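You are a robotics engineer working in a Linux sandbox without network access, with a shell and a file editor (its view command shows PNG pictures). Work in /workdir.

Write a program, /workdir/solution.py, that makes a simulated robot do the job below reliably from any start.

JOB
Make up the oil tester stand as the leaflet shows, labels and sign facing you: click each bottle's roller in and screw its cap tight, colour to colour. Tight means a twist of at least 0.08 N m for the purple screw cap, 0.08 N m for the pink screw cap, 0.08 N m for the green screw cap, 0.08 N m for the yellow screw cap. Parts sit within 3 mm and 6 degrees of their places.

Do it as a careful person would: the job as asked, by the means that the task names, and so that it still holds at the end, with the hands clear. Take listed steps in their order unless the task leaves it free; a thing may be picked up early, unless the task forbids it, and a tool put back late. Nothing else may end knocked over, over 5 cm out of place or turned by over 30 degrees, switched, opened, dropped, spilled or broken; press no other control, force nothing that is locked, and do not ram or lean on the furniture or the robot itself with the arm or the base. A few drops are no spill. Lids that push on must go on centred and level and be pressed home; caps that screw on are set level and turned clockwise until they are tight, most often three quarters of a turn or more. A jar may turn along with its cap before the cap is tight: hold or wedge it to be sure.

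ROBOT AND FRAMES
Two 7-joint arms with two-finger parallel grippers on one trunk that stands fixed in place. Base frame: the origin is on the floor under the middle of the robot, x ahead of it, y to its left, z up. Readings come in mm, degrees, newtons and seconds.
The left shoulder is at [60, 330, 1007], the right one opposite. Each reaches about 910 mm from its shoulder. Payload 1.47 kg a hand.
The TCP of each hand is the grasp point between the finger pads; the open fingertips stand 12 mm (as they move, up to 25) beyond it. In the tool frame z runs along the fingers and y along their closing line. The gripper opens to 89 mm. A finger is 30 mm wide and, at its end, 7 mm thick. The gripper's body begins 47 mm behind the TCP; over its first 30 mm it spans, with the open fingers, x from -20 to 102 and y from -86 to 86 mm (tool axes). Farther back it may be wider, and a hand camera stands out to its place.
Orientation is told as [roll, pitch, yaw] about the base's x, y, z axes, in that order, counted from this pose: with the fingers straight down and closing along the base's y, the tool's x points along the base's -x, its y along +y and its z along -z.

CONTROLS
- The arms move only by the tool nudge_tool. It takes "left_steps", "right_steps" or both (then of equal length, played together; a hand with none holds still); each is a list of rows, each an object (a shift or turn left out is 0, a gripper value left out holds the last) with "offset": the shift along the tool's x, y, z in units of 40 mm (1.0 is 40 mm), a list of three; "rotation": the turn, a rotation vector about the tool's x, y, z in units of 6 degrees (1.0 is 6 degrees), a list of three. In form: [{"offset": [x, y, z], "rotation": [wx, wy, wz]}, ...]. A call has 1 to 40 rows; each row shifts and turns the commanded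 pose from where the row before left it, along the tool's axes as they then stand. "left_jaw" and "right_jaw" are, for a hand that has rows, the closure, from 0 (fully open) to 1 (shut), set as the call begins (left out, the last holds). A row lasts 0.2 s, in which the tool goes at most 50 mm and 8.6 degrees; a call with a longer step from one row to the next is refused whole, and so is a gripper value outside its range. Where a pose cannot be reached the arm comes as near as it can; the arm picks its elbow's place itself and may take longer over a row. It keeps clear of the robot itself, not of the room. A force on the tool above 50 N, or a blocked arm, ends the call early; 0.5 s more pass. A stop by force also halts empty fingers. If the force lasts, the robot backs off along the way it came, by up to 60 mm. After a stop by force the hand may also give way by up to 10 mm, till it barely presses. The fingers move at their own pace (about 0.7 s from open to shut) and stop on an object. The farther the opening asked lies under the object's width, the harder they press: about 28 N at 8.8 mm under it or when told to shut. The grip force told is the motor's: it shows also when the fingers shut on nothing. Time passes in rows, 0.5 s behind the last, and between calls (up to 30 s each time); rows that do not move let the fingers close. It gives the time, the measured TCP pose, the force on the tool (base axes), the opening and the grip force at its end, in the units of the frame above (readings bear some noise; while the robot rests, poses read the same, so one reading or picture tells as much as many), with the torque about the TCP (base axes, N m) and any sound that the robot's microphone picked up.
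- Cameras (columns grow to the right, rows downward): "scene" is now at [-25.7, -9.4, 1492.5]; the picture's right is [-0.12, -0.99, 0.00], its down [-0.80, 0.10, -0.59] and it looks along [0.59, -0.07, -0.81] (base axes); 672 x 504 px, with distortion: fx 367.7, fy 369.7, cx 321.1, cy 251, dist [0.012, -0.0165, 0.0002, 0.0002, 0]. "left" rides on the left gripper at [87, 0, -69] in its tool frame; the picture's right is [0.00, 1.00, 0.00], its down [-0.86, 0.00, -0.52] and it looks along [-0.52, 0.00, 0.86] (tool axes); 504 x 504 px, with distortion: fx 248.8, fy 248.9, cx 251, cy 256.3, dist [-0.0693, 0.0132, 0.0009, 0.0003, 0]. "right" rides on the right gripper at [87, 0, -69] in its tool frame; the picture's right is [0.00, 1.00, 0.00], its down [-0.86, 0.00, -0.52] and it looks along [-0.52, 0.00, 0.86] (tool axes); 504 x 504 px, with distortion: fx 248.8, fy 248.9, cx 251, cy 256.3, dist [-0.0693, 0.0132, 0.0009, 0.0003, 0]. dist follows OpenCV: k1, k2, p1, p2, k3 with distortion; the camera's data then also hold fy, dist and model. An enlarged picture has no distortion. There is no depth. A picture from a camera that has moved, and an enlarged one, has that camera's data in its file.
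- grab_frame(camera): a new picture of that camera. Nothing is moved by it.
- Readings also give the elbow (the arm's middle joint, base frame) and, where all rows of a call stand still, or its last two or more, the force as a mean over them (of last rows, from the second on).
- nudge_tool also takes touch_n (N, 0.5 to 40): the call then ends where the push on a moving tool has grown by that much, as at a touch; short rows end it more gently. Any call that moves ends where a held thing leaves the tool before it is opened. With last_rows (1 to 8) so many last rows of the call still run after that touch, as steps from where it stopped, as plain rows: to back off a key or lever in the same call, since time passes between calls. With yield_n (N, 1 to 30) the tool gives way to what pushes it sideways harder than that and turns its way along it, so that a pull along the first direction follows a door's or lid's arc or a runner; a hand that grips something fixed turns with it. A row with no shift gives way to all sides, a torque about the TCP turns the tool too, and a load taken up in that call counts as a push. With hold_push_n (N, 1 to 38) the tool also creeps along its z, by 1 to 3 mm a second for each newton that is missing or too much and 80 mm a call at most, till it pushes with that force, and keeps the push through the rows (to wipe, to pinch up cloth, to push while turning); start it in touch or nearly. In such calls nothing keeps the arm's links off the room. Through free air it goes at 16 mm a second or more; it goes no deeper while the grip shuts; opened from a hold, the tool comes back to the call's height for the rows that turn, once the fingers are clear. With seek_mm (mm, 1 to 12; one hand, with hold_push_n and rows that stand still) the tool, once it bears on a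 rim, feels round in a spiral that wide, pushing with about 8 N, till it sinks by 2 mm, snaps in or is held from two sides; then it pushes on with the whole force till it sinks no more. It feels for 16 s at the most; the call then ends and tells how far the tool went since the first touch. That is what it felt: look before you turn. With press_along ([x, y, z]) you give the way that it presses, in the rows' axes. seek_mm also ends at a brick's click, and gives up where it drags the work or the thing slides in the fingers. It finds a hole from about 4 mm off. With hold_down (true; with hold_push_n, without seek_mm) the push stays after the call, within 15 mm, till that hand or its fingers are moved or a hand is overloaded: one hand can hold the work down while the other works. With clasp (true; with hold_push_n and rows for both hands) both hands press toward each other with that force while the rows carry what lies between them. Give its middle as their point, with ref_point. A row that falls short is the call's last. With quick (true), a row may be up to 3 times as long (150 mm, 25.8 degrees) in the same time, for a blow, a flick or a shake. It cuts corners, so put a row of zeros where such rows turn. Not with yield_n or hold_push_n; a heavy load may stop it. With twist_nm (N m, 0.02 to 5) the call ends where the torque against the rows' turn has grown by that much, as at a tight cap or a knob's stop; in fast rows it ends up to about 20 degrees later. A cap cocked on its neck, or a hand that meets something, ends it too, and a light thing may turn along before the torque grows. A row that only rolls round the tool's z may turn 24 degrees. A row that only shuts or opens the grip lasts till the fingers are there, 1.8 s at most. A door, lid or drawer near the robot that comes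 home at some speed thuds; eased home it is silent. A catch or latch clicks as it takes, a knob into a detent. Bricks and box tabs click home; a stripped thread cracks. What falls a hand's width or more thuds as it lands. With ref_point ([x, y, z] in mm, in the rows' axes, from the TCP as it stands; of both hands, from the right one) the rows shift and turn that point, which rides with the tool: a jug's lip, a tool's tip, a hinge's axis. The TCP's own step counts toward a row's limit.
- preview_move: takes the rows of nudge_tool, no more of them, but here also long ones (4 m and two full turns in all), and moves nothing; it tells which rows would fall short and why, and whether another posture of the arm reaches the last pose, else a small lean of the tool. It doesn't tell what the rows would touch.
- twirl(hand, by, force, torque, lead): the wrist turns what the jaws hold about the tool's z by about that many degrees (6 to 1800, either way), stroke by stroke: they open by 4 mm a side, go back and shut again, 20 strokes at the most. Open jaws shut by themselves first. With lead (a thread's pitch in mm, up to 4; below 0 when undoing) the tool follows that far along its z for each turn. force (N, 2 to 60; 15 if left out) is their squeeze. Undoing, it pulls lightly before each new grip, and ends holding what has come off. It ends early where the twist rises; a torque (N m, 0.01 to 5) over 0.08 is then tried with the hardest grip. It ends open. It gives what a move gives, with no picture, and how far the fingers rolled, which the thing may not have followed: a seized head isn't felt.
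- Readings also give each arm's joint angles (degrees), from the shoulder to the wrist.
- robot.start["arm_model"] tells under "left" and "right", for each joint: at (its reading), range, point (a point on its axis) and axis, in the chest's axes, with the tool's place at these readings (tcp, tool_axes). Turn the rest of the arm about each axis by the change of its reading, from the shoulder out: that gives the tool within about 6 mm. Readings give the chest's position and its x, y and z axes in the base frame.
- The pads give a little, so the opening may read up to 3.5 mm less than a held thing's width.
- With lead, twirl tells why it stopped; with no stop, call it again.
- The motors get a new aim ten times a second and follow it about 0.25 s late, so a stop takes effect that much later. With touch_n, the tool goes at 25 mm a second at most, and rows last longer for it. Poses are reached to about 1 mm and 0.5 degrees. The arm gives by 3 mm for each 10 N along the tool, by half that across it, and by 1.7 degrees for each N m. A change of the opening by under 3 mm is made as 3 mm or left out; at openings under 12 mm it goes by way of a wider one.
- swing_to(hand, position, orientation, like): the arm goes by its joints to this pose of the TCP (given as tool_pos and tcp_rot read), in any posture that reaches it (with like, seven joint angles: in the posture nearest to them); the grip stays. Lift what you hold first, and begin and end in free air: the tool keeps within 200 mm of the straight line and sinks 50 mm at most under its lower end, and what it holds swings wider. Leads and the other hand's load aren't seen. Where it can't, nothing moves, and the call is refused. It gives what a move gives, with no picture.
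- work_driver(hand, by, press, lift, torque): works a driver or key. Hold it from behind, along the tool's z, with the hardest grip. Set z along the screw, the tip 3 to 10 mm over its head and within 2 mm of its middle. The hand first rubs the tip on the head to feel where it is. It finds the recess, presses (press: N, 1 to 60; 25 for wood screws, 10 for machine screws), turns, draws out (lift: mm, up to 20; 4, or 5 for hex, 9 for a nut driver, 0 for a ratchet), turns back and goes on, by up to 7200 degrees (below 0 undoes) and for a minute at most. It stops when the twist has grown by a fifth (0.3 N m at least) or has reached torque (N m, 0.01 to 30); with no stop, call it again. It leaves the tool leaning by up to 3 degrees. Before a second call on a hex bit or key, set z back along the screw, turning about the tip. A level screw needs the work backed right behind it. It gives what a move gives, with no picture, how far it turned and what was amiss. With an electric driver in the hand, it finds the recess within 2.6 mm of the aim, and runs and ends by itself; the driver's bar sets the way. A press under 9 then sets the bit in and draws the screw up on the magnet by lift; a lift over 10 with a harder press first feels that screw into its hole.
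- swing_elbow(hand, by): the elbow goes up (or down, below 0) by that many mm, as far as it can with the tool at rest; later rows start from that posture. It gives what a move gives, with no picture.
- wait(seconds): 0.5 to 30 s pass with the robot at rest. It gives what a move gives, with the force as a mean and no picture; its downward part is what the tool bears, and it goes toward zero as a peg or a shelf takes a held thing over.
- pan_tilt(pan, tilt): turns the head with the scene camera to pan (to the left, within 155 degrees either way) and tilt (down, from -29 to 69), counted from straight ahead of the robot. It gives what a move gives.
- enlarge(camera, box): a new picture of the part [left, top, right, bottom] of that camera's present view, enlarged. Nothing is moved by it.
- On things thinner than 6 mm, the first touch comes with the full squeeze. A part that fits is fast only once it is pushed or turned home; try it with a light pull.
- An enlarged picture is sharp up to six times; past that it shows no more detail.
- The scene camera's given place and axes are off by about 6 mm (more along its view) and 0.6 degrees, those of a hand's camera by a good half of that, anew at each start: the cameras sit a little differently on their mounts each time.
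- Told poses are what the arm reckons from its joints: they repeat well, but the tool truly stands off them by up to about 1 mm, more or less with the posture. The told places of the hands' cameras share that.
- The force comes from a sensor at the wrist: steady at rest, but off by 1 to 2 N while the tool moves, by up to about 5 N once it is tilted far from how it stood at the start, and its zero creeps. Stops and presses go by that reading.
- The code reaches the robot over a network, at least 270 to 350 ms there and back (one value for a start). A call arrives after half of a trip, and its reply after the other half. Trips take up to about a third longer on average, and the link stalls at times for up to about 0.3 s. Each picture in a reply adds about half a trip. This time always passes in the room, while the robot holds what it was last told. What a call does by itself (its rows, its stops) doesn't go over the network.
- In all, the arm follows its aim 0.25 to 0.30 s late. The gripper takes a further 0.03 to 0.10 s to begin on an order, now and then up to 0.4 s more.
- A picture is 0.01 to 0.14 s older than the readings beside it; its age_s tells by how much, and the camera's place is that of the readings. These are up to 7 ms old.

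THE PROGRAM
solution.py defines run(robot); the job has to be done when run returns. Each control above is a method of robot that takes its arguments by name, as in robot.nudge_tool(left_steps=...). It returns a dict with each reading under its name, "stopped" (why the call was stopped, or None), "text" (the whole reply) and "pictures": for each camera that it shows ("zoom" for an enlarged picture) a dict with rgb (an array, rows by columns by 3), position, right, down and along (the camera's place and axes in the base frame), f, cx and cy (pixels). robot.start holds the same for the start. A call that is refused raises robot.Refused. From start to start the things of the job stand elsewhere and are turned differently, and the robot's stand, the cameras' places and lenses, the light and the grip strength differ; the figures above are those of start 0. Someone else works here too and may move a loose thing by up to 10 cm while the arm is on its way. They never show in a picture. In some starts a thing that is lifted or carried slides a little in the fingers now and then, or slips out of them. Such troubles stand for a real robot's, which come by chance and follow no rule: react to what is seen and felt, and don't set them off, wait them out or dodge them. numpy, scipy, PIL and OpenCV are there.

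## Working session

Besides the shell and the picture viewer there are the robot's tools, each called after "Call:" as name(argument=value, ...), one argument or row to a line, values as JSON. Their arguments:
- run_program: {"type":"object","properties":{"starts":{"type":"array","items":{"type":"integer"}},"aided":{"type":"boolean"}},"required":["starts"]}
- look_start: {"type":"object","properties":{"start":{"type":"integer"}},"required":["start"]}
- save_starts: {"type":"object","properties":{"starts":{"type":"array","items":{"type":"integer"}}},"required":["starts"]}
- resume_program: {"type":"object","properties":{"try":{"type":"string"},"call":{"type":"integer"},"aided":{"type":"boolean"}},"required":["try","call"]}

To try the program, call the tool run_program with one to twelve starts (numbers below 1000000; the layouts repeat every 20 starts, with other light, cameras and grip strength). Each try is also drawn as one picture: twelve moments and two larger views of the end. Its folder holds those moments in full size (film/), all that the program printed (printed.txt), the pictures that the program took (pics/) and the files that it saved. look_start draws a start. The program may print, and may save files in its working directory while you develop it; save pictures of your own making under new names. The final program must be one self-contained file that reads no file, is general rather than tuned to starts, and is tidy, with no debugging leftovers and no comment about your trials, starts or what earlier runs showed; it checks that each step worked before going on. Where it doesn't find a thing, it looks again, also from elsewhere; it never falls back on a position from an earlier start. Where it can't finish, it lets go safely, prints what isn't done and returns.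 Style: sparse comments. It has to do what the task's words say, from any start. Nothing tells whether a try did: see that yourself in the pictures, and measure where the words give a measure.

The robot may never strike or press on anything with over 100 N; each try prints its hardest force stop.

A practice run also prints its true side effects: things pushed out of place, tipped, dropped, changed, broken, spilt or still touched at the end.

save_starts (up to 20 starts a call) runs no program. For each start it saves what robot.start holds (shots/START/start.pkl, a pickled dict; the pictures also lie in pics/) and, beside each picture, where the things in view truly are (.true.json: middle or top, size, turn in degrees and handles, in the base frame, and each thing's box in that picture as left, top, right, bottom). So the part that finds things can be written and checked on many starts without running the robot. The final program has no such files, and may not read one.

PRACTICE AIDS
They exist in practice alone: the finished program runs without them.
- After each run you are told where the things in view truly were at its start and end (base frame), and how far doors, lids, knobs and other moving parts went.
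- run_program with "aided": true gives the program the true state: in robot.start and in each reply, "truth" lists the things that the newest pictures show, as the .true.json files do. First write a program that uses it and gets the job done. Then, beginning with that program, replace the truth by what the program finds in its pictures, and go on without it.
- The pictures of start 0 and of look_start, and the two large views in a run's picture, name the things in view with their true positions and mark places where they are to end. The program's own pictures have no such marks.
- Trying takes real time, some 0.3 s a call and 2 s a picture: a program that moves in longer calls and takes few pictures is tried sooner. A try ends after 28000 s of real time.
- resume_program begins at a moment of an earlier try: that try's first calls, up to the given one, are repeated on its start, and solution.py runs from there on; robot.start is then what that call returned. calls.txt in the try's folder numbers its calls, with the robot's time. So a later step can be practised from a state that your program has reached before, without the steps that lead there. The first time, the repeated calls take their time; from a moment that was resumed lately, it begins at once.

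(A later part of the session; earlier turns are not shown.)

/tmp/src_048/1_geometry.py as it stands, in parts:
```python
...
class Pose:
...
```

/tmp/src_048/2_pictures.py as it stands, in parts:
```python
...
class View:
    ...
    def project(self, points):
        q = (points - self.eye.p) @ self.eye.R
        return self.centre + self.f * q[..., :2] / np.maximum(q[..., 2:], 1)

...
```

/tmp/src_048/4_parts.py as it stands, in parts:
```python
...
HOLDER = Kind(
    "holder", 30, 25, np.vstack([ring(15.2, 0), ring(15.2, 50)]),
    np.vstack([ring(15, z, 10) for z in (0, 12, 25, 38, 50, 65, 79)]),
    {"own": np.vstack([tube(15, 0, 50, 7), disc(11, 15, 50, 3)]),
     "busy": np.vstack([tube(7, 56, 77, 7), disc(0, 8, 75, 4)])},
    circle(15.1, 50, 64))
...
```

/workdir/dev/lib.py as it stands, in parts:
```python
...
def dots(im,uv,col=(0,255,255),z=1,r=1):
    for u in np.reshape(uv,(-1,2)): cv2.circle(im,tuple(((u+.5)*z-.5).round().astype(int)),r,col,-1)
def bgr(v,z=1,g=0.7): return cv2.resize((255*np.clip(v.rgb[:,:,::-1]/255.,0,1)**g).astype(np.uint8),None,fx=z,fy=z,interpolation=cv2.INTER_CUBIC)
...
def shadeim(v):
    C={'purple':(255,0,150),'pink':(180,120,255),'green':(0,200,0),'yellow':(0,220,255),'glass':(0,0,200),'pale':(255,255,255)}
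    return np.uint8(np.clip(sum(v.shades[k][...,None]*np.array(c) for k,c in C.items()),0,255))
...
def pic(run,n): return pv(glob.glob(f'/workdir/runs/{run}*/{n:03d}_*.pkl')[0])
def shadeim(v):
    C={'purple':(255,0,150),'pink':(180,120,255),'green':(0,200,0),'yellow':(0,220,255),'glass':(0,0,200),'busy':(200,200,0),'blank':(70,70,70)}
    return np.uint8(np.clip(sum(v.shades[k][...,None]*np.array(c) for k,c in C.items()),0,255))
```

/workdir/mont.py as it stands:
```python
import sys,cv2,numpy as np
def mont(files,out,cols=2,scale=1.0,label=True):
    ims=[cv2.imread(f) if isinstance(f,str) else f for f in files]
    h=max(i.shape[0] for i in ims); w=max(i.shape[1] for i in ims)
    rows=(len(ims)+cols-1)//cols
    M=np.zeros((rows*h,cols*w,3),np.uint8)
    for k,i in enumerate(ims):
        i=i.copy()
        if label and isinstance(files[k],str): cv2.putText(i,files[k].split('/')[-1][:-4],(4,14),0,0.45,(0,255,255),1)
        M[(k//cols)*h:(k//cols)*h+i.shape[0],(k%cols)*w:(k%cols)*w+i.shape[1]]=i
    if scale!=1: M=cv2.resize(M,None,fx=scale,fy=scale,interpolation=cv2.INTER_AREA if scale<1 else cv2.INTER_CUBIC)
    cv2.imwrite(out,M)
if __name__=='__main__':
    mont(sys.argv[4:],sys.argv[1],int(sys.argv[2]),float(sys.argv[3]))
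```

View /tmp/a.png

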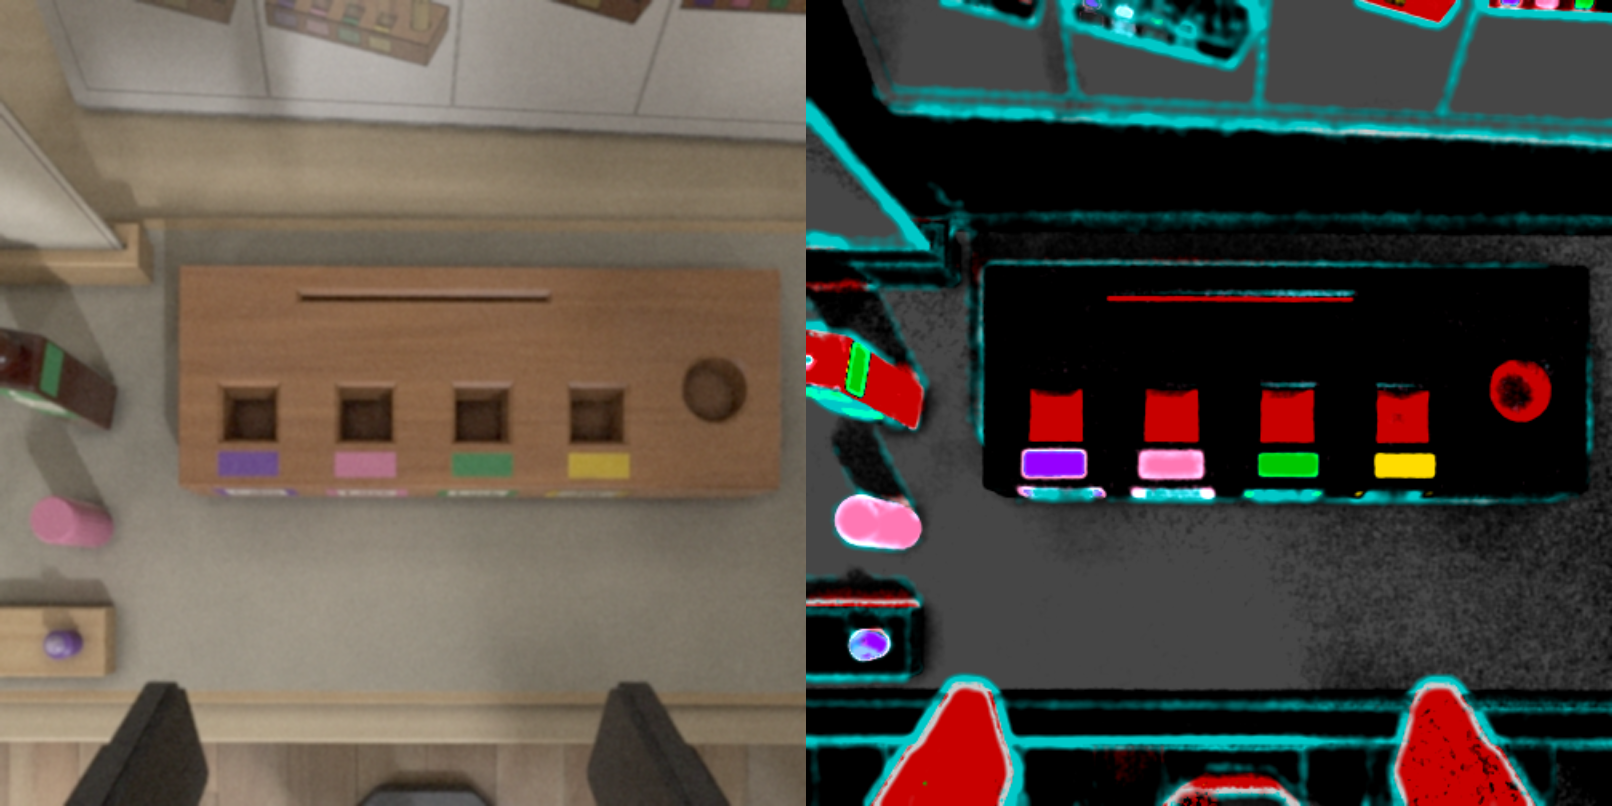

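```bash
cd /workdir; awk '/== strip holder|== holder/,0' runs/051_start100/log.txt | cut -c1-220 | head -70; grep -n "sign" runs/051_start100/moves.txt | cut -c1-220 | head -50
```

```text
== holder t 1362.9 stand P[736.7   9.3 778.2] yaw-0.2 axis[ 0.   0.  57.3]
  survey c637 p104  {'siS': [814, 255, 750], 'hoH': [801, -235, 748]}
  locate c637 p104 P[ 800.9 -235.5  748.2] yaw0.0 axis[ 0.   0.  57.3] 
  choose c637 p104 plan right h40 pick[ 0. 35.] place[74.6 35. ] spot[ 730.1 -108.6  764.2] open48 
  pinpoint c639 p105 P[ 801.3 -236.2  748.2] yaw-0.0 axis[ 0.  -0.  57.3] 
  follow_slide c651 p106 P[-37.2   0.   45.1] yaw0.0 axis[ 44.8   0.  -35.8] exp P[-22.9  -0.   46.8] yaw-0.0 axis[ 32.9   0.  -46.9]
  sight_place c652 p107 [ 729.8 -107.8  764.2] 
   c657 t1413 r [727.4, -120.1, 834.4] [0.2, 51.6, -105.4] F [0.6, -1.5, 0.1] w 30.4 stopped in row 6 (right hand): the force on the tool changed by as muc 
  follow_slide c659 p108 P[-37.4   0.   44.8] yaw0.0 axis[ 44.8   0.  -35.8] exp P[-37.2   0.   45.1] yaw0.0 axis[ 44.8   0.  -35.8]
   c662 t1420 r [727.5, -119.5, 834.5] [0.2, 51.8, -105.3] F [0.9, -1.9, 0.3] w 30.4 stopped in row 5 (right hand): the force on the tool changed by as muc 
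  follow_slide c664 p109 P[-37.4   0.   44.9] yaw0.0 axis[ 44.8   0.  -35.8] exp P[-37.4   0.   44.8] yaw0.0 axis[ 44.8   0.  -35.8]
   c669 t1430 r [728.6, -118.8, 834.8] [0.4, 51.3, -105.1] F [0.7, -1.7, 0.2] w 30.4 stopped in row 4 (right hand): the force on the tool changed by as muc 
  follow_slide c671 p110 P[-37.4   0.   44.9] yaw0.0 axis[ 44.8   0.  -35.8] exp P[-37.4   0.   44.9] yaw0.0 axis[ 44.8   0.  -35.8]
   c676 t1440 r [728.3, -117.8, 835.1] [0.4, 51.6, -105.0] F [0.8, -1.5, 0.0] w 30.4 stopped in row 4 (right hand): the force on the tool changed by as muc 
  follow_slide c678 p111 P[-37.4   0.   44.9] yaw0.0 axis[ 44.8   0.  -35.8] exp P[-37.4   0.   44.9] yaw0.0 axis[ 44.8   0.  -35.8]
   c683 t1451 r [726.5, -118.8, 834.9] [0.3, 51.5, -105.6] F [1.1, -1.6, 0.5] w 30.4 stopped in row 5 (right hand): the force on the tool changed by as muc 
  follow_slide c685 p112 P[-37.3   0.   45. ] yaw0.0 axis[ 44.8   0.  -35.8] exp P[-37.4   0.   44.9] yaw0.0 axis[ 44.8   0.  -35.8]
   c690 t1461 r [725.8, -119.9, 834.4] [0.3, 51.5, -105.6] F [1.1, -1.7, -0.2] w 30.4 stopped in row 5 (right hand): the force on the tool changed by as muc 
  follow_slide c692 p113 P[-37.4   0.1  44.8] yaw0.0 axis[ 44.8   0.  -35.8] exp P[-37.3   0.   45. ] yaw0.0 axis[ 44.8   0.  -35.8]
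   c695 t1468 r [726.5, -120.3, 834.1] [0.3, 51.5, -105.6] F [1.2, -1.5, 0.3] w 30.4 stopped in row 5 (right hand): the force on the tool changed by as muc 
  follow_slide c697 p114 P[-37.3   0.1  44.9] yaw0.0 axis[ 44.8   0.  -35.8] exp P[-37.4   0.1  44.8] yaw0.0 axis[ 44.8   0.  -35.8]
   c700 t1476 r [727.4, -120.2, 834.4] [0.3, 51.7, -105.5] F [1.1, -1.5, 0.2] w 30.4 stopped in row 4 (right hand): the force on the tool changed by as muc 
  follow_slide c702 p115 P[-37.3   0.1  45. ] yaw0.0 axis[ 44.8   0.  -35.8] exp P[-37.3   0.1  44.9] yaw0.0 axis[ 44.8   0.  -35.8]
   c707 t1486 r [728.8, -119.2, 834.6] [0.3, 51.7, -105.5] F [0.7, -1.5, 0.1] w 30.4 stopped in row 4 (right hand): the force on the tool changed by as muc 
  follow_slide c709 p116 P[-37.3   0.1  44.9] yaw0.0 axis[ 44.8   0.  -35.8] exp P[-37.3   0.1  45. ] yaw0.0 axis[ 44.8   0.  -35.8]
   c714 t1495 r [728.2, -117.3, 834.8] [0.3, 51.7, -105.5] F [1.0, -1.4, 0.2] w 30.4 stopped in row 4 (right hand): the force on the tool changed by as muc 
  follow_slide c716 p117 P[-37.4   0.1  44.9] yaw0.0 axis[ 44.8   0.  -35.8] exp P[-37.3   0.1  44.9] yaw0.0 axis[ 44.8   0.  -35.8]
   c721 t1505 r [726.9, -116.9, 835.2] [0.4, 51.7, -105.5] F [1.4, -1.5, 0.1] w 30.4 stopped in row 4 (right hand): the force on the tool changed by as muc 
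  follow_slide c723 p118 P[-37.3   0.1  44.9] yaw0.0 axis[ 44.8   0.  -35.8] exp P[-37.4   0.1  44.9] yaw0.0 axis[ 44.8   0.  -35.8]
   c728 t1515 r [725.1, -118.4, 835.0] [0.3, 51.7, -105.5] F [1.2, -1.5, 0.0] w 30.4 stopped in row 5 (right hand): the force on the tool changed by as muc 
  follow_slide c730 p119 P[-37.5   0.1  44.8] yaw0.0 axis[ 44.8   0.  -35.8] exp P[-37.3   0.1  44.9] yaw0.0 axis[ 44.8   0.  -35.8]
   c733 t1523 r [723.8, -119.8, 835.1] [0.8, 51.7, -105.2] F [2.0, -1.3, 0.3] w 30.4 stopped in row 5 (right hand): the force on the tool changed by as muc 
  follow_slide c735 p120 P[-37.5   0.1  44.7] yaw0.0 axis[ 44.8   0.  -35.8] exp P[-37.5   0.1  44.8] yaw0.0 axis[ 44.8   0.  -35.8]
   c740 t1533 r [725.3, -121.0, 834.3] [-0.1, 51.5, -105.9] F [1.6, -1.6, -0.2] w 30.4 stopped in row 5 (right hand): the force on the tool changed by as muc 
  follow_slide c742 p121 P[-37.4   0.1  44.8] yaw0.0 axis[ 44.8   0.  -35.8] exp P[-37.5   0.1  44.7] yaw0.0 axis[ 44.8   0.  -35.8]
   c747 t1543 r [726.6, -122.2, 833.8] [-0.2, 51.8, -105.9] F [1.1, -1.7, 0.2] w 30.4 stopped in row 5 (right hand): the force on the tool changed by as muc 
  follow_slide c749 p122 P[-37.3   0.1  44.9] yaw0.0 axis[ 44.8   0.  -35.8] exp P[-37.4   0.1  44.8] yaw0.0 axis[ 44.8   0.  -35.8]
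   c754 t1553 r [729.1, -120.6, 834.5] [0.2, 51.5, -105.5] F [0.7, -1.5, -0.1] w 30.4 stopped in row 4 (right hand): the force on the tool changed by as muc 
  follow_slide c756 p123 P[-37.4   0.1  44.9] yaw0.0 axis[ 44.8   0.  -35.8] exp P[-37.3   0.1  44.9] yaw0.0 axis[ 44.8   0.  -35.8]
  seat SETBACK it won't go in
  fit SETBACK it won't go in
   c760 t1566 r [789.9, -235.8, 808.3] [-0.2, 51.4, 179.6] F [0.8, -0.9, 0.5] w 30.4 stopped in row 10 (right hand): the force on the tool changed by as mu 
== holder t 1576.2 stand P[735.9   9.4 778.2] yaw-0.4 axis[ 0.   0.  57.3]
  survey c769 p125  {'siS': [814, 255, 750], 'hoH': [814, -234, 748]}
  locate c769 p125 P[ 814.3 -234.2  748.2] yaw-0.0 axis[ 0.  -0.  57.3] 
  choose c769 p125 plan right h40 pick[ 0. 35.] place[74.7 35. ] spot[ 730.4 -108.4  764.2] open48 
  pinpoint c771 p126 P[ 814.7 -235.1  748.2] yaw-0.0 axis[ 0.  -0.  57.3] 
  follow_slide c782 p127 P[-22.7   0.   47. ] yaw0.0 axis[ 32.9   0.  -46.9] exp P[-22.9  -0.   46.8] yaw0.0 axis[ 32.9   0.  -46.9]
  sight_place c783 p128 [ 730.  -107.5  764.2] 
   c785 t1617 r [728.5, -116.0, 814.9] [-0.4, 35.0, -105.4] F [1.3, -1.2, 0.1] w 30.4 stopped in row 12 (right hand): the force on the tool changed by as mu 
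  seat c785 p128 None rest [ 0.4 -0.4 -0.8]
  pinpoint c789 p129 P[ 729.7 -106.4  764.2] yaw74.7 axis[ 0.   0.  57.3] 
  inspect c789 p129 P[ 729.7 -106.4  764.2] yaw74.7 axis[ 0.   0.  57.3] 
  fit c789 p129 None 
== sign t 1622.6 stand P[736.1   9.5 778.2] yaw-0.3 axis[ 0.   0.  57.3]
  survey c795 p131  {'siS': [814, 255, 750]}
  locate c795 p131 P[814.4 254.6 750.2] yaw-2.0 axis[ 0.   0.  57.3] 
  fit_sign c797 p132 P[809.3 254.7 751.4] yaw-0.0 axis[ 4.7  0.  57.1] 
  put_up_sign SETBACK the left arm can't reach
   c809 t1669 l [813.2, 238.0, 877.4] [-16.6, 43.8, 78.5] F [0.4, 1.1, -1.2] w 2.1 stopped in row 14 (left hand): the force on the tool changed by as muc 
== sign t 1678.9 stand P[736.7   9.4 778.2] yaw-0.1 axis[ 0.   0.  57.3]
  survey c818 p134  {'siS': [841, 255, 754, 'L']}
  survey c824 p136  {'siS': [841, 255, 754, 'L']}
  survey c832 p139  {'siS': [841, 255, 754, 'L']}
  survey c840 p142  {'siS': [841, 255, 754, 'L']}
  locate c840 p142 P[ 913.3 -301.2  750.2] yaw66.0 axis[ 0.   0.  57.3] 
   c841 t1732 r [823.3, -433.6, 917.4] [-0.1, 56.0, -122.2] F [1.9, -0.4, -0.4] w 88.9 stopped in row 13 (right hand): the arm was blocked; the commanded pos 
  put_up_sign SETBACK stopped in row 13 (right hand): the arm was blocked; the commanded pose is now the measured one
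== sign t 1737.8 stand P[736.    9.7 778.2] yaw-0.3 axis[ 0.   0.  57.3]
  survey c848 p144  {'siS': [913, -301, 750]}
660:c790 r sign park<use<look_down<survey<locate [ 559.8 -330.7  999.9] [ 0 15  0] S420 J [-56 -10  53 122  11  49  -8] E [  84 -290 1301] w 69.9
661:c791 r sign unfold<park<use<look_down<survey<locate [ 560.  -330.6 1000.1] [ 0 15  0] S419 J [ -2  -6   2 123   0  48   0] E [  81 -329 1304] w 69.9
662:c792 l sign move<travel<look_down<survey<locate [553.9 159.4 945.4] [ 0 31  0] S357 J [  6  -3  14 136 -28  21  44] E [  92  314 1302] w 88.4
663:c794 l sign move<travel<look_down<survey<locate [553.8 319.4 945.5] [ 0 31  0] S322 J [  5  -9  -4 144  -5  14   5] E [  65  333 1305] w 88.4
664:c796 l sign move<travel<face_sign<put_up_sign [659.6 259.6 911.7] [-2 60  0] S354 J [ -21   16   28  120 -156   16  152] E [ 185  353 1276] w 88.4
665:c798 l sign move<travel<put_up_sign [810.7 237.5 922.6] [-90  45  12] S649 J [-17  81  77  23 -30  80 -92] E [ 353  367 1041] w 20.3
666:c799 l sign settle<put_up_sign [811.6 236.8 925.2] [-90  45  12] S649 J [-17  79  68  24 -21  79 -94] E [ 353  368 1043] w 20.3
667:c800 l sign settle<put_up_sign [811.6 236.8 925.4] [-90  45  12] S649 J [-17  79  68  24 -21  79 -94] E [ 353  368 1043] w 20.3
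668:c801 l sign settle<put_up_sign [811.4 236.9 924.4] [-90  45  12] S648 J [-17  79  68  24 -21  79 -94] E [ 353  368 1043] w 20.3
669:c802 l sign lower<put_up_sign [812.8 237.1 889.7] [-90  45  12] S646 J [-21  80  67  32 -20  73 -95] E [ 350  388 1037] w 20.3
670:c803 l sign set_width<close_on<put_up_sign [811.3 236.8 889.9] [-90  45  11] S646 J [-20  80  66  32 -20  73 -94] E [ 351  387 1037] w 4.7
671:c804 l sign put_up_sign [809.7 237.3 914.5] [-90  45  12] S646 J [-22  78  67  33 -19  74 -94] E [ 348  392 1050] w 2.1
672:c805 l sign move<put_up_sign [797.6 236.9 936.4] [-90  45   8] S649 J [-18  77  66  26 -18  82 -90] E [ 351  374 1053] w 2.1
673:c806 l sign move<put_up_sign [796.1 237.4 937.4] [-90  45   7] S649 J [-17  77  65  24 -18  83 -90] E [ 351  370 1052] w 2.1
674:c807 l sign move<travel<set_down<back_out [802.  237.6 947.2] [-90  45  10] S648 J [-17  74  56  26  -8  80 -93] E [ 350  373 1059] w 2.1
675:c808 l sign move<travel<set_down<back_out [812.4 237.5 913.6] [-90  45  12] S649 J [-15  78  54  22  -7  78 -97] E [ 354  363 1037] w 2.1
676:c809 l sign lower<set_down<back_out<<module> [813.2 238.  877.4] [-90  45  12] S647 J [ -18   76   47   32    0   71 -101] E [ 351  381 1041] w 2.1
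677:c810 l sign set_width<let_go<set_down<back_out [812.8 237.7 877.3] [-90  45  12] S646 J [ -18   76   48   33    0   71 -101] E [ 351  383 1043] w 16.1
678:c811 l sign move<rise<set_down<back_out [811.1 236.8 937.7] [-90  45  12] S649 J [-14  75  47  23   1  79 -97] E [ 353  364 1048] w 16.1
679:c812 l sign set_width<let_go<back_out<<module> [811.  236.7 937.6] [-90  45  12] S649 J [-14  75  47  23   1  79 -97] E [ 353  364 1048] w 28.1
680:c813 l sign park<back_out<<module><_run_code [811.  236.7 937.6] [-90  45  12] S649 J [-14  75  47  23   1  79 -97] E [ 353  364 1048] w 28.1
681:c814 l sign unfold<park<back_out<<module><_run_code [ 559.7  330.3 1000.3] [ 0 15  0] S420 J [ -5  -6   5 123   1  48  -1] E [  82  328 1304] w 28.1
682:c815 l sign move<travel<look_down<survey<locate [554.9 159.3 945.7] [ 0 31  0] S357 J [ -1  -3  21 135 -27  20  43] E [  92  312 1302] w 88.9
683:c817 l sign move<travel<look_down<survey<locate [554.9 319.7 945.5] [ 0 31  0] S322 J [ -1  -9   2 144  -2  14   3] E [  65  328 1305] w 88.9
684:c819 l sign park<use<look_down<survey<locate [560.6 329.9 999.6] [ 0 15  0] S420 J [  0  -6   0 123   0  48   0] E [  83  330 1304] w 88.9
685:c820 l sign unfold<park<use<look_down<survey<locate [559.9 329.8 999.5] [ 0 15  0] S420 J [  0  -6   0 123   0  48   0] E [  82  330 1304] w 88.9
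686:c821 r sign move<travel<look_down<survey<locate [ 555.9 -140.2  943.3] [ 0 31  0] S365 J [  3  -1  19 134 -30  21  48] E [ 101 -311 1301] w 88.9
687:c823 r sign move<travel<look_down<survey<locate [ 555.3 -300.3  943.5] [ 0 31  0] S323 J [  2  -9   2 144  -6  14   8] E [  68 -328 1305] w 88.9
688:c825 r sign park<use<look_down<survey<locate [ 559.9 -330.  1000.2] [ 0 15  0] S420 J [  2  -6  -2 123   0  48   0] E [  81 -331 1304] w 88.9
689:c826 r sign unfold<park<use<look_down<survey<locate [ 559.7 -329.8  999.7] [ 0 15  0] S420 J [  2  -6  -2 123   0  48   0] E [  82 -331 1304] w 88.9
690:c827 l sign move<travel<look_down<survey<locate [508.6  50.  967.2] [ 0 31  0] S384 J [  8  -3  28 129 -33  32  61] E [  88  301 1302] w 88.9
691:c829 l sign move<travel<look_down<survey<locate [638.4 210.1 966.2] [ 0 31  0] S422 J [ -4   7  16 121 -21  23  30] E [ 145  321 1292] w 88.9
692:c831 l sign move<travel<look_down<survey<locate [578.5 389.7 967.1] [ 0 31  0] S356 J [-12  -6   5 137  12  19 -16] E [  80  329 1304] w 88.9
693:c833 l sign park<use<look_down<survey<locate [ 560.2  330.2 1000.8] [ 0 15  0] S419 J [-11  -6  10 123   1  48  -1] E [  81  324 1304] w 88.9
694:c834 l sign unfold<park<use<look_down<survey<locate [560.3 330.1 999.6] [ 0 15  0] S419 J [ -1  -6   1 123   0  48   0] E [  82  329 1304] w 88.9
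695:c835 r sign move<travel<look_down<survey<locate [508.6 -31.  963.6] [ 0 31  0] S394 J [ 12   0  26 127 -36  33  65] E [ 101 -298 1300] w 88.9
696:c837 r sign move<travel<look_down<survey<locate [ 639.3 -191.1  963.6] [ 0 31  0] S427 J [ -1   8  15 120 -24  24  33] E [ 150 -317 1290] w 88.9
697:c839 r sign move<travel<look_down<survey<locate [ 580.2 -371.   963.4] [ 0 31  0] S354 J [-10  -6   5 137   9  18 -12] E [  81 -329 1304] w 88.9
698:c841 r sign move<travel<face_sign<put_up_sign [ 823.3 -433.6  917.4] [58 56  0] S637 J [-26  65  13  43  47  68 -96] E [ 323 -446 1086] w 88.9
699:c842 r sign set_width<let_go<back_out<<module> [ 823.2 -433.2  917.6] [58 56  0] S637 J [-26  65  13  42  46  69 -95] E [ 323 -446 1084] w 88.9
700:c843 r sign park<back_out<<module><_run_code [ 560.5 -329.  1000.2] [ 0 15  0] S419 J [ -1  -6   1 123   0  48   1] E [  81 -329 1304] w 88.9
701:c844 r sign unfold<park<back_out<<module><_run_code [ 560.4 -330.2 1000. ] [ 0 15  0] S419 J [ -1  -6   1 123   0  48   0] E [  82 -329 1304] w 88.9
702:c845 r sign move<travel<look_down<survey<locate [ 554.6 -140.   944.1] [ 0 31  1] S365 J [  4  -2  18 134 -29  22  47] E [ 100 -311 1301] w 88.9
703:c847 r sign move<travel<look_down<survey<locate [ 554.7 -300.6  943.2] [ 0 31  1] S323 J [  3  -9   1 144  -5  14   8] E [  68 -329 1305] w 88.9
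704:c849 r sign park<use<look_down<survey<locate [ 559.5 -330.  1000. ] [ 0 15  0] S421 J [  3  -6  -3 123   0  48   0] E [  82 -331 1304] w 88.9
705:c850 r sign unfold<park<use<look_down<survey<locate [ 559.5 -330.   999.7] [ 0 15  0] S420 J [  3  -6  -3 123   0  48   0] E [  82 -331 1304] w 88.9
706:c851 l sign move<travel<look_down<survey<locate [554.7 159.6 946. ] [ 0 31  0] S358 J [  2  -3  18 135 -28  21  44] E [  93  313 1302] w 88.9
707:c853 l sign move<travel<look_down<survey<locate [554.8 319.8 946.8] [ 0 31  0] S323 J [  2  -9  -1 144  -3  14   4] E [  65  331 1305] w 88.9
708:c855 l sign park<use<look_down<survey<locate [ 559.8  329.8 1000.4] [ 0 15  0] S419 J [  3  -6  -3 123   0  48   0] E [  81  331 1304] w 88.9
709:c856 l sign unfold<park<use<look_down<survey<locate [ 559.7  329.7 1000. ] [ 0 15  0] S419 J [  3  -6  -3 123   0  48   0] E [  81  331 1304] w 88.9
```

View /workdir/runs/051_start100/film.png

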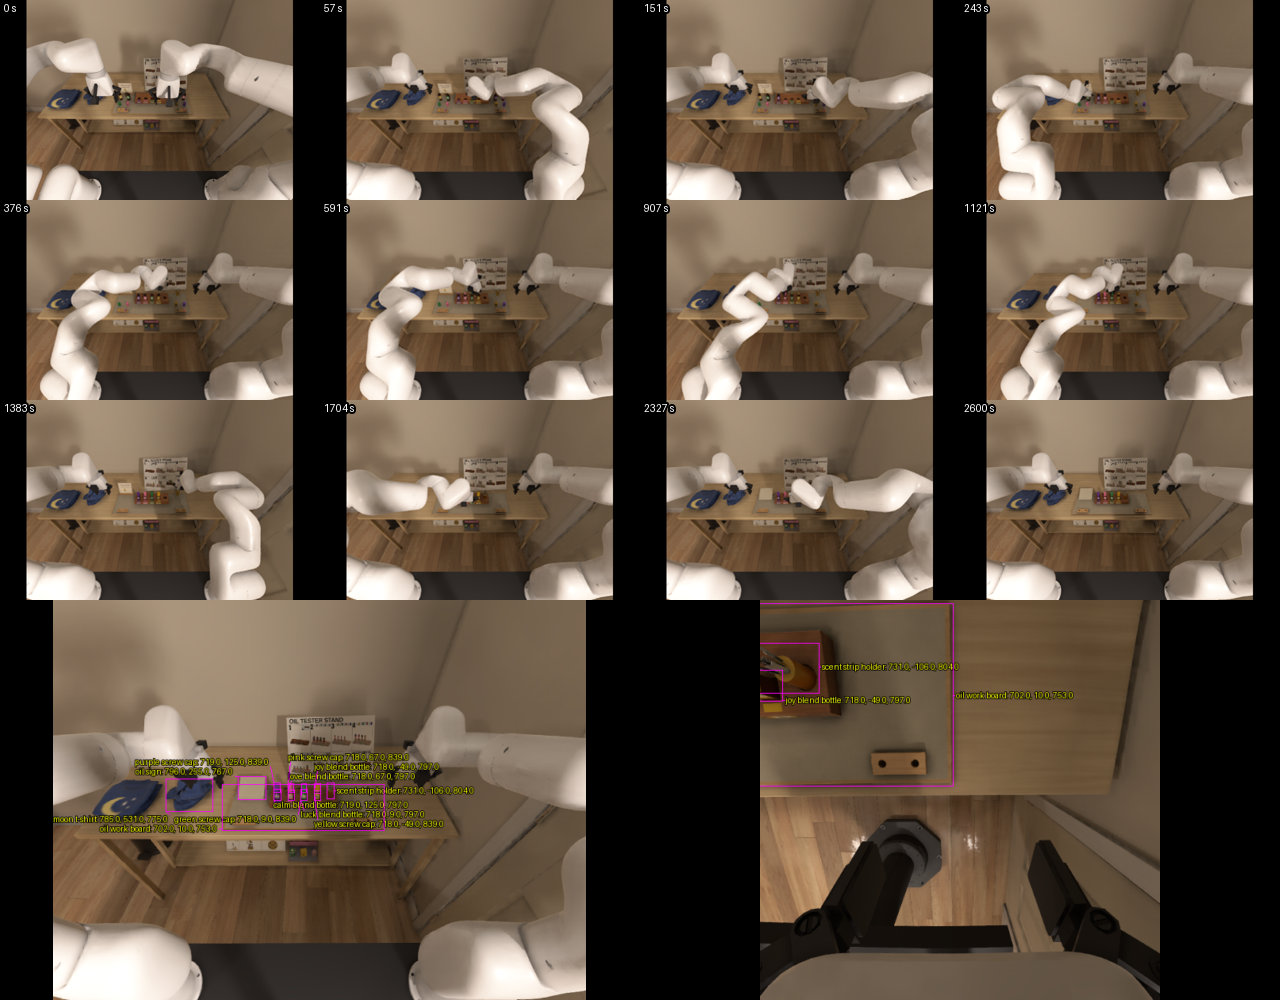

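```bash
cd /workdir; cat src/4_parts.py
```

```text
# ---------------------------------------------------------------- the parts

# A part's frame lies in the middle of its foot, z along its axis; its print faces -x.

def tube(radius, low, high, spacing):
    """Points with their normals, six numbers each."""
    rows = [np.c_[ring(radius, z, 16), ring(1, 0, 16)] for z in np.arange(low + spacing / 2, high, spacing)]
    return np.vstack(rows)


def disc(inner, outer, z, spacing):
    points = grid(steps(outer, spacing), steps(outer, spacing), [z])
    points = points[(norm(points[:, :2]) >= inner) & (norm(points[:, :2]) < outer - 0.5)]
    return np.c_[points, np.tile(UP, (len(points), 1))]


def bottle_faces(quarters, heights):
    face = grid([-13], (-8, 0, 8), heights, [-1], [0], [0]).reshape(-1, 2, 3)
    return np.vstack([(face @ turn("z", 90 * k).T).reshape(-1, 6) for k in quarters])


def card(ys, zs):
    return grid([-1], ys, zs, [-1], [0], [0])


def crescent():
    points = card(steps(14, 2), 50 + steps(14, 2))
    return points[(norm(points[:, 1:3] - (0, 50)) < 13.5) & (norm(points[:, 1:3] - (-6.5, 51.5)) > 13.7)]


def sign_print():
    """The sign's rim, both flanks of its border line and the back of its moon, as edges that rise toward the card."""
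    frames = [rectangle(0, 0, 0, 60, 62.5, 4, 3), rectangle(0, 0, 0, 55.2, 57.7, 4, 4),
              rectangle(0, 0, 0, 56.8, 59.3, 4, 4)[:, ::-1]]
    moon = circle(14.5, 0, 40)[:, ::-1] - vec(0, 12.5, 0)
    flat = np.vstack(frames + [moon[moon[:, 0, 0] > -2]])
    edges = np.stack([np.full(flat.shape[:2], -1.0), flat[..., 0], flat[..., 1] + 62.5], -1)
    return edges[edges[:, 0, 2] > 20]


@dataclass(frozen=True, eq=False)
class Kind:
    name: str
    width: float
    middle: float
    outline: np.ndarray     # corners of what the shades cover
    body: np.ndarray        # points that must not be hit
    skin: dict              # shade -> points with normals; "own" is the part's colour
    rims: np.ndarray        # edges that show from above
    sides: int = 1          # how many turns about its axis look different
    rest: float = 0         # height of its foot over the ground as it is laid out
    least_seen: float = 0.03
    tips: tuple = (90, 50)  # from upright, where the search for a fallen one begins

    def silhouette(self, view, pose):
        flat = view.project(pose(self.outline)) / view.scale(pose(self.middle * UP))
        hull = cv2.convexHull(np.float32(flat), returnPoints=False)[:, 0]
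        ends = zip(self.outline[hull], self.outline[np.roll(hull, 1)], norm(flat[hull] - flat[np.roll(hull, 1)]))
        return np.vstack([line(a + (b - a) / 8, b - (b - a) / 8, 2 + int(length / 2)) for a, b, length in ends])

    def edges(self, view, pose):
        return np.vstack([self.silhouette(view, pose), self.rims])


SHOULDER_EDGES = rectangle(0, 0, 59.5, 12.75, 12.75, 2, 3)
BOTTLE = Kind(
    "bottle", 26, 36, np.vstack([grid((-12.75, 12.75), (-12.75, 12.75), (1, 59.5)), ring(8, 76)]),
    np.vstack([block((-13, 13), (-13, 13), (0, 62), 9), ring(8.5, 76, 8)]),
    {"glass": np.vstack([bottle_faces([0], (3, 10, 17)), bottle_faces((1, 2, 3), range(3, 45, 7)),
                         disc(0, 15, 60, 6), tube(8.2, 60, 76, 16), disc(0, 8.5, 76, 5)]),
     "own": np.vstack([bottle_faces([0], (24, 29, 48, 55)), bottle_faces((1, 2, 3), (49, 55))])},
    np.vstack([SHOULDER_EDGES, circle(7.9, 76, 32), circle(6.3, 76, 24), line((13, -10, 45), (13, 10, 45), 10)]),
    sides=24)
ROLLER = Kind(
    "roller", 14.8, 13, np.vstack([ring(7.3, 8.5), ring(7.3, 18), ring(5.8, 20.8)]),
    np.vstack([ring(5.5, 0, 6), ring(7.4, 8, 8), ring(7.4, 17, 8), [(0, 0, 23)]]),
    {"own": np.vstack([tube(7.3, 8.5, 18, 3.2), disc(5.2, 7.4, 19, 1.8)])},
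    np.vstack([circle(7.2, 18, 32), circle(5, 20, 32)]), rest=4, tips=())
CAP = Kind(
    "cap", 23, 17, np.vstack([ring(11.6, 0), ring(11.6, 32.3)]),
    np.vstack([ring(11.5, z, 10) for z in (0, 11, 22, 33.5)]),
    {"own": np.vstack([tube(11.3, 0, 33.5, 5.6), disc(0, 11.3, 33.5, 4.5)])}, circle(10.4, 34))
HOLDER = Kind(
    "holder", 30, 25, np.vstack([ring(15.2, 0), ring(15.2, 50)]),
    np.vstack([ring(15, z, 10) for z in (0, 12, 25, 38, 50, 65, 79)]),
    {"own": np.vstack([tube(15, 0, 50, 7), disc(11, 15, 50, 3)]),
     "busy": np.vstack([tube(7, 56, 77, 7), disc(0, 8, 75, 4)])},
    circle(15.1, 50, 64))
SIGN = Kind(
    "sign", 2, 50, crescent()[:, :3], block((0, 0), (-60, 60), (0, 125), 10),
    {"own": crescent(), "busy": np.vstack([card((-56, 56), range(25, 120, 10)), card(steps(30, 12), (80, 97))]),
     "blank": card((-44, -26, 26, 44), (30, 48, 66))}, sign_print(), sides=36, rest=2, least_seen=0.3, tips=())


@dataclass(frozen=True)
class Part:
    kind: Kind
    colour: str

    def __str__(self):
        return self.kind.name if self.kind in (HOLDER, SIGN) else f"{self.colour} {self.kind.name}"


# ---------------------------------------------------------------- finding them

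COMPASS = ring(1, 0, 12)[:, :2]


def likeness(views, part, spots, turns):
    """How well the part explains the pictures, for each pair of a foot position and an orientation."""
    keys = [part.colour if key == "own" else key for key in part.kind.skin]
    hits, weights = np.zeros((2, len(keys) + 1, len(spots)))
    in_view = 0
    for view in views:
        def place(points):
            return spots[:, None] + points @ turns.transpose(0, 2, 1)

        def count(k, image, uv, weight):
            weight = weight * view.shows(uv)
            hits[k] += (sample(image, uv) * weight).sum(1)
            weights[k] += weight.sum(1)

        toward = np.einsum("ni,nij->nj", view.eye.p - spots - part.kind.middle * turns[:, :, 2], turns)
        toward /= norm(toward)[:, None]
        for k, (key, skin) in enumerate(zip(keys, part.kind.skin.values())):
            count(k, view.shades[key], view.project(place(skin[:, :3])), np.maximum(toward @ skin[:, 3:].T, 0))
        corners = view.project(place(part.kind.outline))
        in_view += view.shows(corners).mean(1)
        halo = np.take_along_axis(corners, np.argmax(corners @ COMPASS.T, 1)[..., None], 1)
        halo += COMPASS * (1 + 2 * view.scale(spots))[:, None, None]
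        halo = np.hstack([halo, (halo + np.roll(halo, 1, 1)) / 2])
        count(-1, np.max([view.shades[key] for key in keys if key not in ("busy", "blank")], 0), halo, 1.0)
    shares = (hits[:-1] + 0.4) / (weights[:-1] + 0.5)
    facing = weights[:-1].sum(0) > part.kind.least_seen * sum(map(len, part.kind.skin.values()))
    return facing * ramp(in_view, 0.5, 1) * shares.prod(0) ** (1 / len(keys)) - hits[-1] / (weights[-1] + 1)


def is_upright(pose):
    return pose.R[2, 2] > 0.99


def depths(kind, turns):
    """How far a part reaches below its middle, for each orientation."""
    return ((kind.middle * UP - kind.outline) @ turns[:, 2].T).max(0)


def polish(views, part, pose, strides=(4, 2, 1), leaning=False):
    """Slide and turn a pose on its ground, a leaning one about all axes, to where it explains the pictures best."""
    kind, either = part.kind, (0, -1, 1)
    moves = grid(either, either, either if kind.sides > 1 or not is_upright(pose) else [0],
                 either if leaning else [0], either if leaning and kind.sides > 1 else [0])
    for stride in strides:
        for _ in range(5):
            hinge = heading(bearing(pose.R[:, 2]) + 90)
            yaws, tips, rolls = (spin(2 * stride * np.outer(moves[:, 2 + k], axis))
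                                 for k, axis in enumerate((UP, hinge, 2 * UP)))
            turns = yaws @ tips @ pose.R @ rolls
            lifts = depths(kind, turns)
            middles = pose(kind.middle * UP) + np.c_[stride * moves[:, :2], lifts - lifts[0]]
            spots = middles - kind.middle * turns[:, :, 2]
            scores = likeness(views, part, spots, turns)
            best = np.argmax(scores)
            pose = Pose(spots[best], turns[best])
            if best == 0:
                break
    return pose, scores[best]


def postures(kind):
    """For standing, lying and leaning: the height of the middle over the ground, and the orientations."""
    yield kind.rest + kind.middle, np.array([turn("z", 360 * k / kind.sides) for k in range(kind.sides)])
    for tip in kind.tips:
        turns = turn("ZYZ", grid(range(0, 360, 20), [tip], (0, 90, 180, 270) if kind is BOTTLE else [0]))
        yield depths(kind, turns)[0], turns


def search(views, part, ground, last=None):
    """The likeliest pose of a part, near its last one or on the given ground points, and its likeness."""
    kind, found = part.kind, [last] if last and (part.kind.tips or last.R[2, 2] > 0.9999) else []
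    coloured = vec(0, kind.skin["own"][:, 1].mean(), kind.middle)
    shades = [np.maximum(view.shades[part.colour], view.shades["glass"] * (kind is BOTTLE)) for view in views]
    shades = [cv2.GaussianBlur(shade, (0, 0), view.f / 80) for view, shade in zip(views, shades)]
    for height, turns in postures(kind):
        middles = ground + height * UP
        seen, covered = np.zeros((2, len(middles)))
        for view, shade in zip(views, shades):
            uv = view.project(middles)
            seen += view.shows(uv)
            covered += view.shows(uv) * sample(shade, uv)
        cover = covered / np.maximum(seen, 1)
        order = np.argsort(-cover)[:max(150, 6000 // len(turns))]
        middles = middles[order[cover[order] > 0.15]]
        if len(middles):
            every = np.tile(turns, (len(middles), 1, 1))
            spots = np.repeat(middles, len(turns), 0) - every @ coloured
            scores = likeness(views, part, spots, every)
            found += [Pose(spots[k], every[k]) for k in np.argsort(-scores)[:3] if scores[k] > 0.3]

    def variants(pose):
        if is_upright(pose) or abs(pose.R[2, 2]) < 0.01:
            yield polish(views, part, pose)
        if not is_upright(pose):
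            pose, score = polish(views, part, pose, leaning=True)
            # Leaning only a little, it would right itself.
            yield pose, (score - 0.05) * (pose.R[2, 2] < 0.9)

    pose, score = max((v for pose in found for v in variants(pose)), key=lambda v: v[1], default=(None, 0.0))
    if pose and last and is_upright(pose) and is_upright(last) and norm(pose.p - last.p) < 8:
        return pose, score + 0.1
    if pose and not is_upright(pose):
        ray = pose(kind.middle * UP) - np.mean([view.eye.p for view in views], 0)
        beside_board, lower_score = max(variants(pose.shifted(-BOARD_HEIGHT * ray / ray[2])), key=lambda v: v[1])
        if lower_score > score + 0.03 and pose(kind.outline)[:, 2].min() > ground[:, 2].min() - 3:
            return beside_board, lower_score
    return pose, score


def fit_standing(view, kind, guess, reach):
    """A standing part's exact pose from the edges in a close picture, or None."""
    shots = [(view, view.tone, SHOULDER_EDGES if kind is BOTTLE else kind.edges)]
    if kind is CAP:
        shots.append((view, view.tint, kind.silhouette))
    pose = best_shift(shots, guess, grid(steps(reach, 0.5), steps(reach, 0.5), [0]))
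    pose, share = fit_edges(shots, pose, vec(2, 2, 1, 0, 0, 6 * (kind is BOTTLE)), (2, 1.2, 0.7, 0.5))
    return Pose(np.r_[pose.p[:2], guess.p[2]], pose.R) if share > 0.45 else None


def pinpoint(view, part, guess):
    """A part's exact pose from a picture taken over it, or None if it isn't there."""
    if not is_upright(guess):
        pose, score = polish([view], part, guess, (3, 1.5, 0.7))
        return pose if score > 0.5 else None
    pose = fit_standing(view, part.kind, guess, 9)
    if pose and (part.kind is HOLDER or likeness([view], part, pose.p[None], pose.R[None])[0] > 0.25):
        return pose
    return None


def label_mark(view, part, pose):
    """Near 1 if the face of a bottle that should bear the label does, near -1 if it is bare glass."""
    uv = view.project(pose(bottle_faces([0], (24, 26.5, 29))[:, :3]))
    return np.mean(sample(view.shades[part.colour], uv) - sample(view.shades["glass"], uv))


def follow_slide(view, part, held, grip, down):
    """A held part's pose, all in the tool's frame: as it was, slid and swung about the grip, or None."""
    kind, found = part.kind, []
    usual = len(kind.edges(view, held))
    slides = [drop * turn("y", slant) @ down for drop in range(0, int(0.9 * kind.middle), 3)
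              for slant in ((0, -7.5, 7.5) if drop > 6 else [0])]
    for slide, swing in product(slides, steps(24, 4 if kind is BOTTLE else 8)):
        guess = Pose(grip + slide, turn("y", swing)) @ Pose(-grip) @ held
        pose, share = fit_edges([(view, view.tone, kind.edges)], guess, vec(2, 0.7, 2.5, 0, 3, 0), (1.2, 0.8, 0.5, 0.4))
        uv, normals = project_edges(view, pose(kind.edges(view, pose)))
        normals *= 0.3 * view.scale(pose(kind.middle * UP))
        contrast = np.tanh(norm(sample(view.tone, uv + normals) - sample(view.tone, uv - normals)) / 20)
        score = (contrast - 0.4).sum() / usual
        shift = pose(kind.middle * UP) - held(kind.middle * UP)
        swung = norm(pose.R[:, 2] - held.R[:, 2]) * kind.middle > 1.3
        dropped = shift @ down > 2.5
        if swung or norm(shift) > 3:
            found.append((score - (1.5 + 0.4 * swung + 3 * (not dropped)) / kind.middle, share, pose))
        else:
            found.append((score, share, held.shifted(0.6 * (shift - down * (shift @ down)))))
    _, share, pose = max(found, key=lambda f: f[0])
    return pose if share > 0.5 else None


def fit_sign(view, guesses, spread):
    shots = [(view, view.tone[..., 2], SIGN.rims)]
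    pose, share = max((fit_edges(shots, g, spread, (2, 1.2, 0.7, 0.5)) for g in guesses), key=lambda f: f[1])
    return pose if share > 0.5 else None
```

```bash
cd /workdir/dev; cat > y3.py <<'E'
from lib import *
ims=[]
for n in (105,106,108,123,126,127):
    v=pic('051_start100',n)
    im=bgr(v); sh=shadeim(v)
    if v.d['held']:
        v.eye=Pose(*v.d['mount'])@Pose(*v.d['corr'])
        h=Pose(*v.d['held']); dots(sh,v.project(h(HOLDER.outline)),(255,255,255),r=2)
    ims.append(np.vstack([cv2.resize(im,(320,320)),cv2.resize(sh,(320,320))]))
cv2.imwrite('/tmp/a.png',np.hstack(ims))
E
python y3.py; cd ..; grep -h "close_on<put_up_sign" runs/0{44,47,49,50,51}_*/moves.txt | awk '{print}' | cut -c1-170 | sort -k1,1 | awk '{for(i=1;i<=NF;i++) if($i ~ /^S[0-9]/) print $i, $2}' | sort | uniq -c
```

```text
      2 S636 l
      4 S637 l
     16 S638 l
      4 S639 l
      1 S646 l
```

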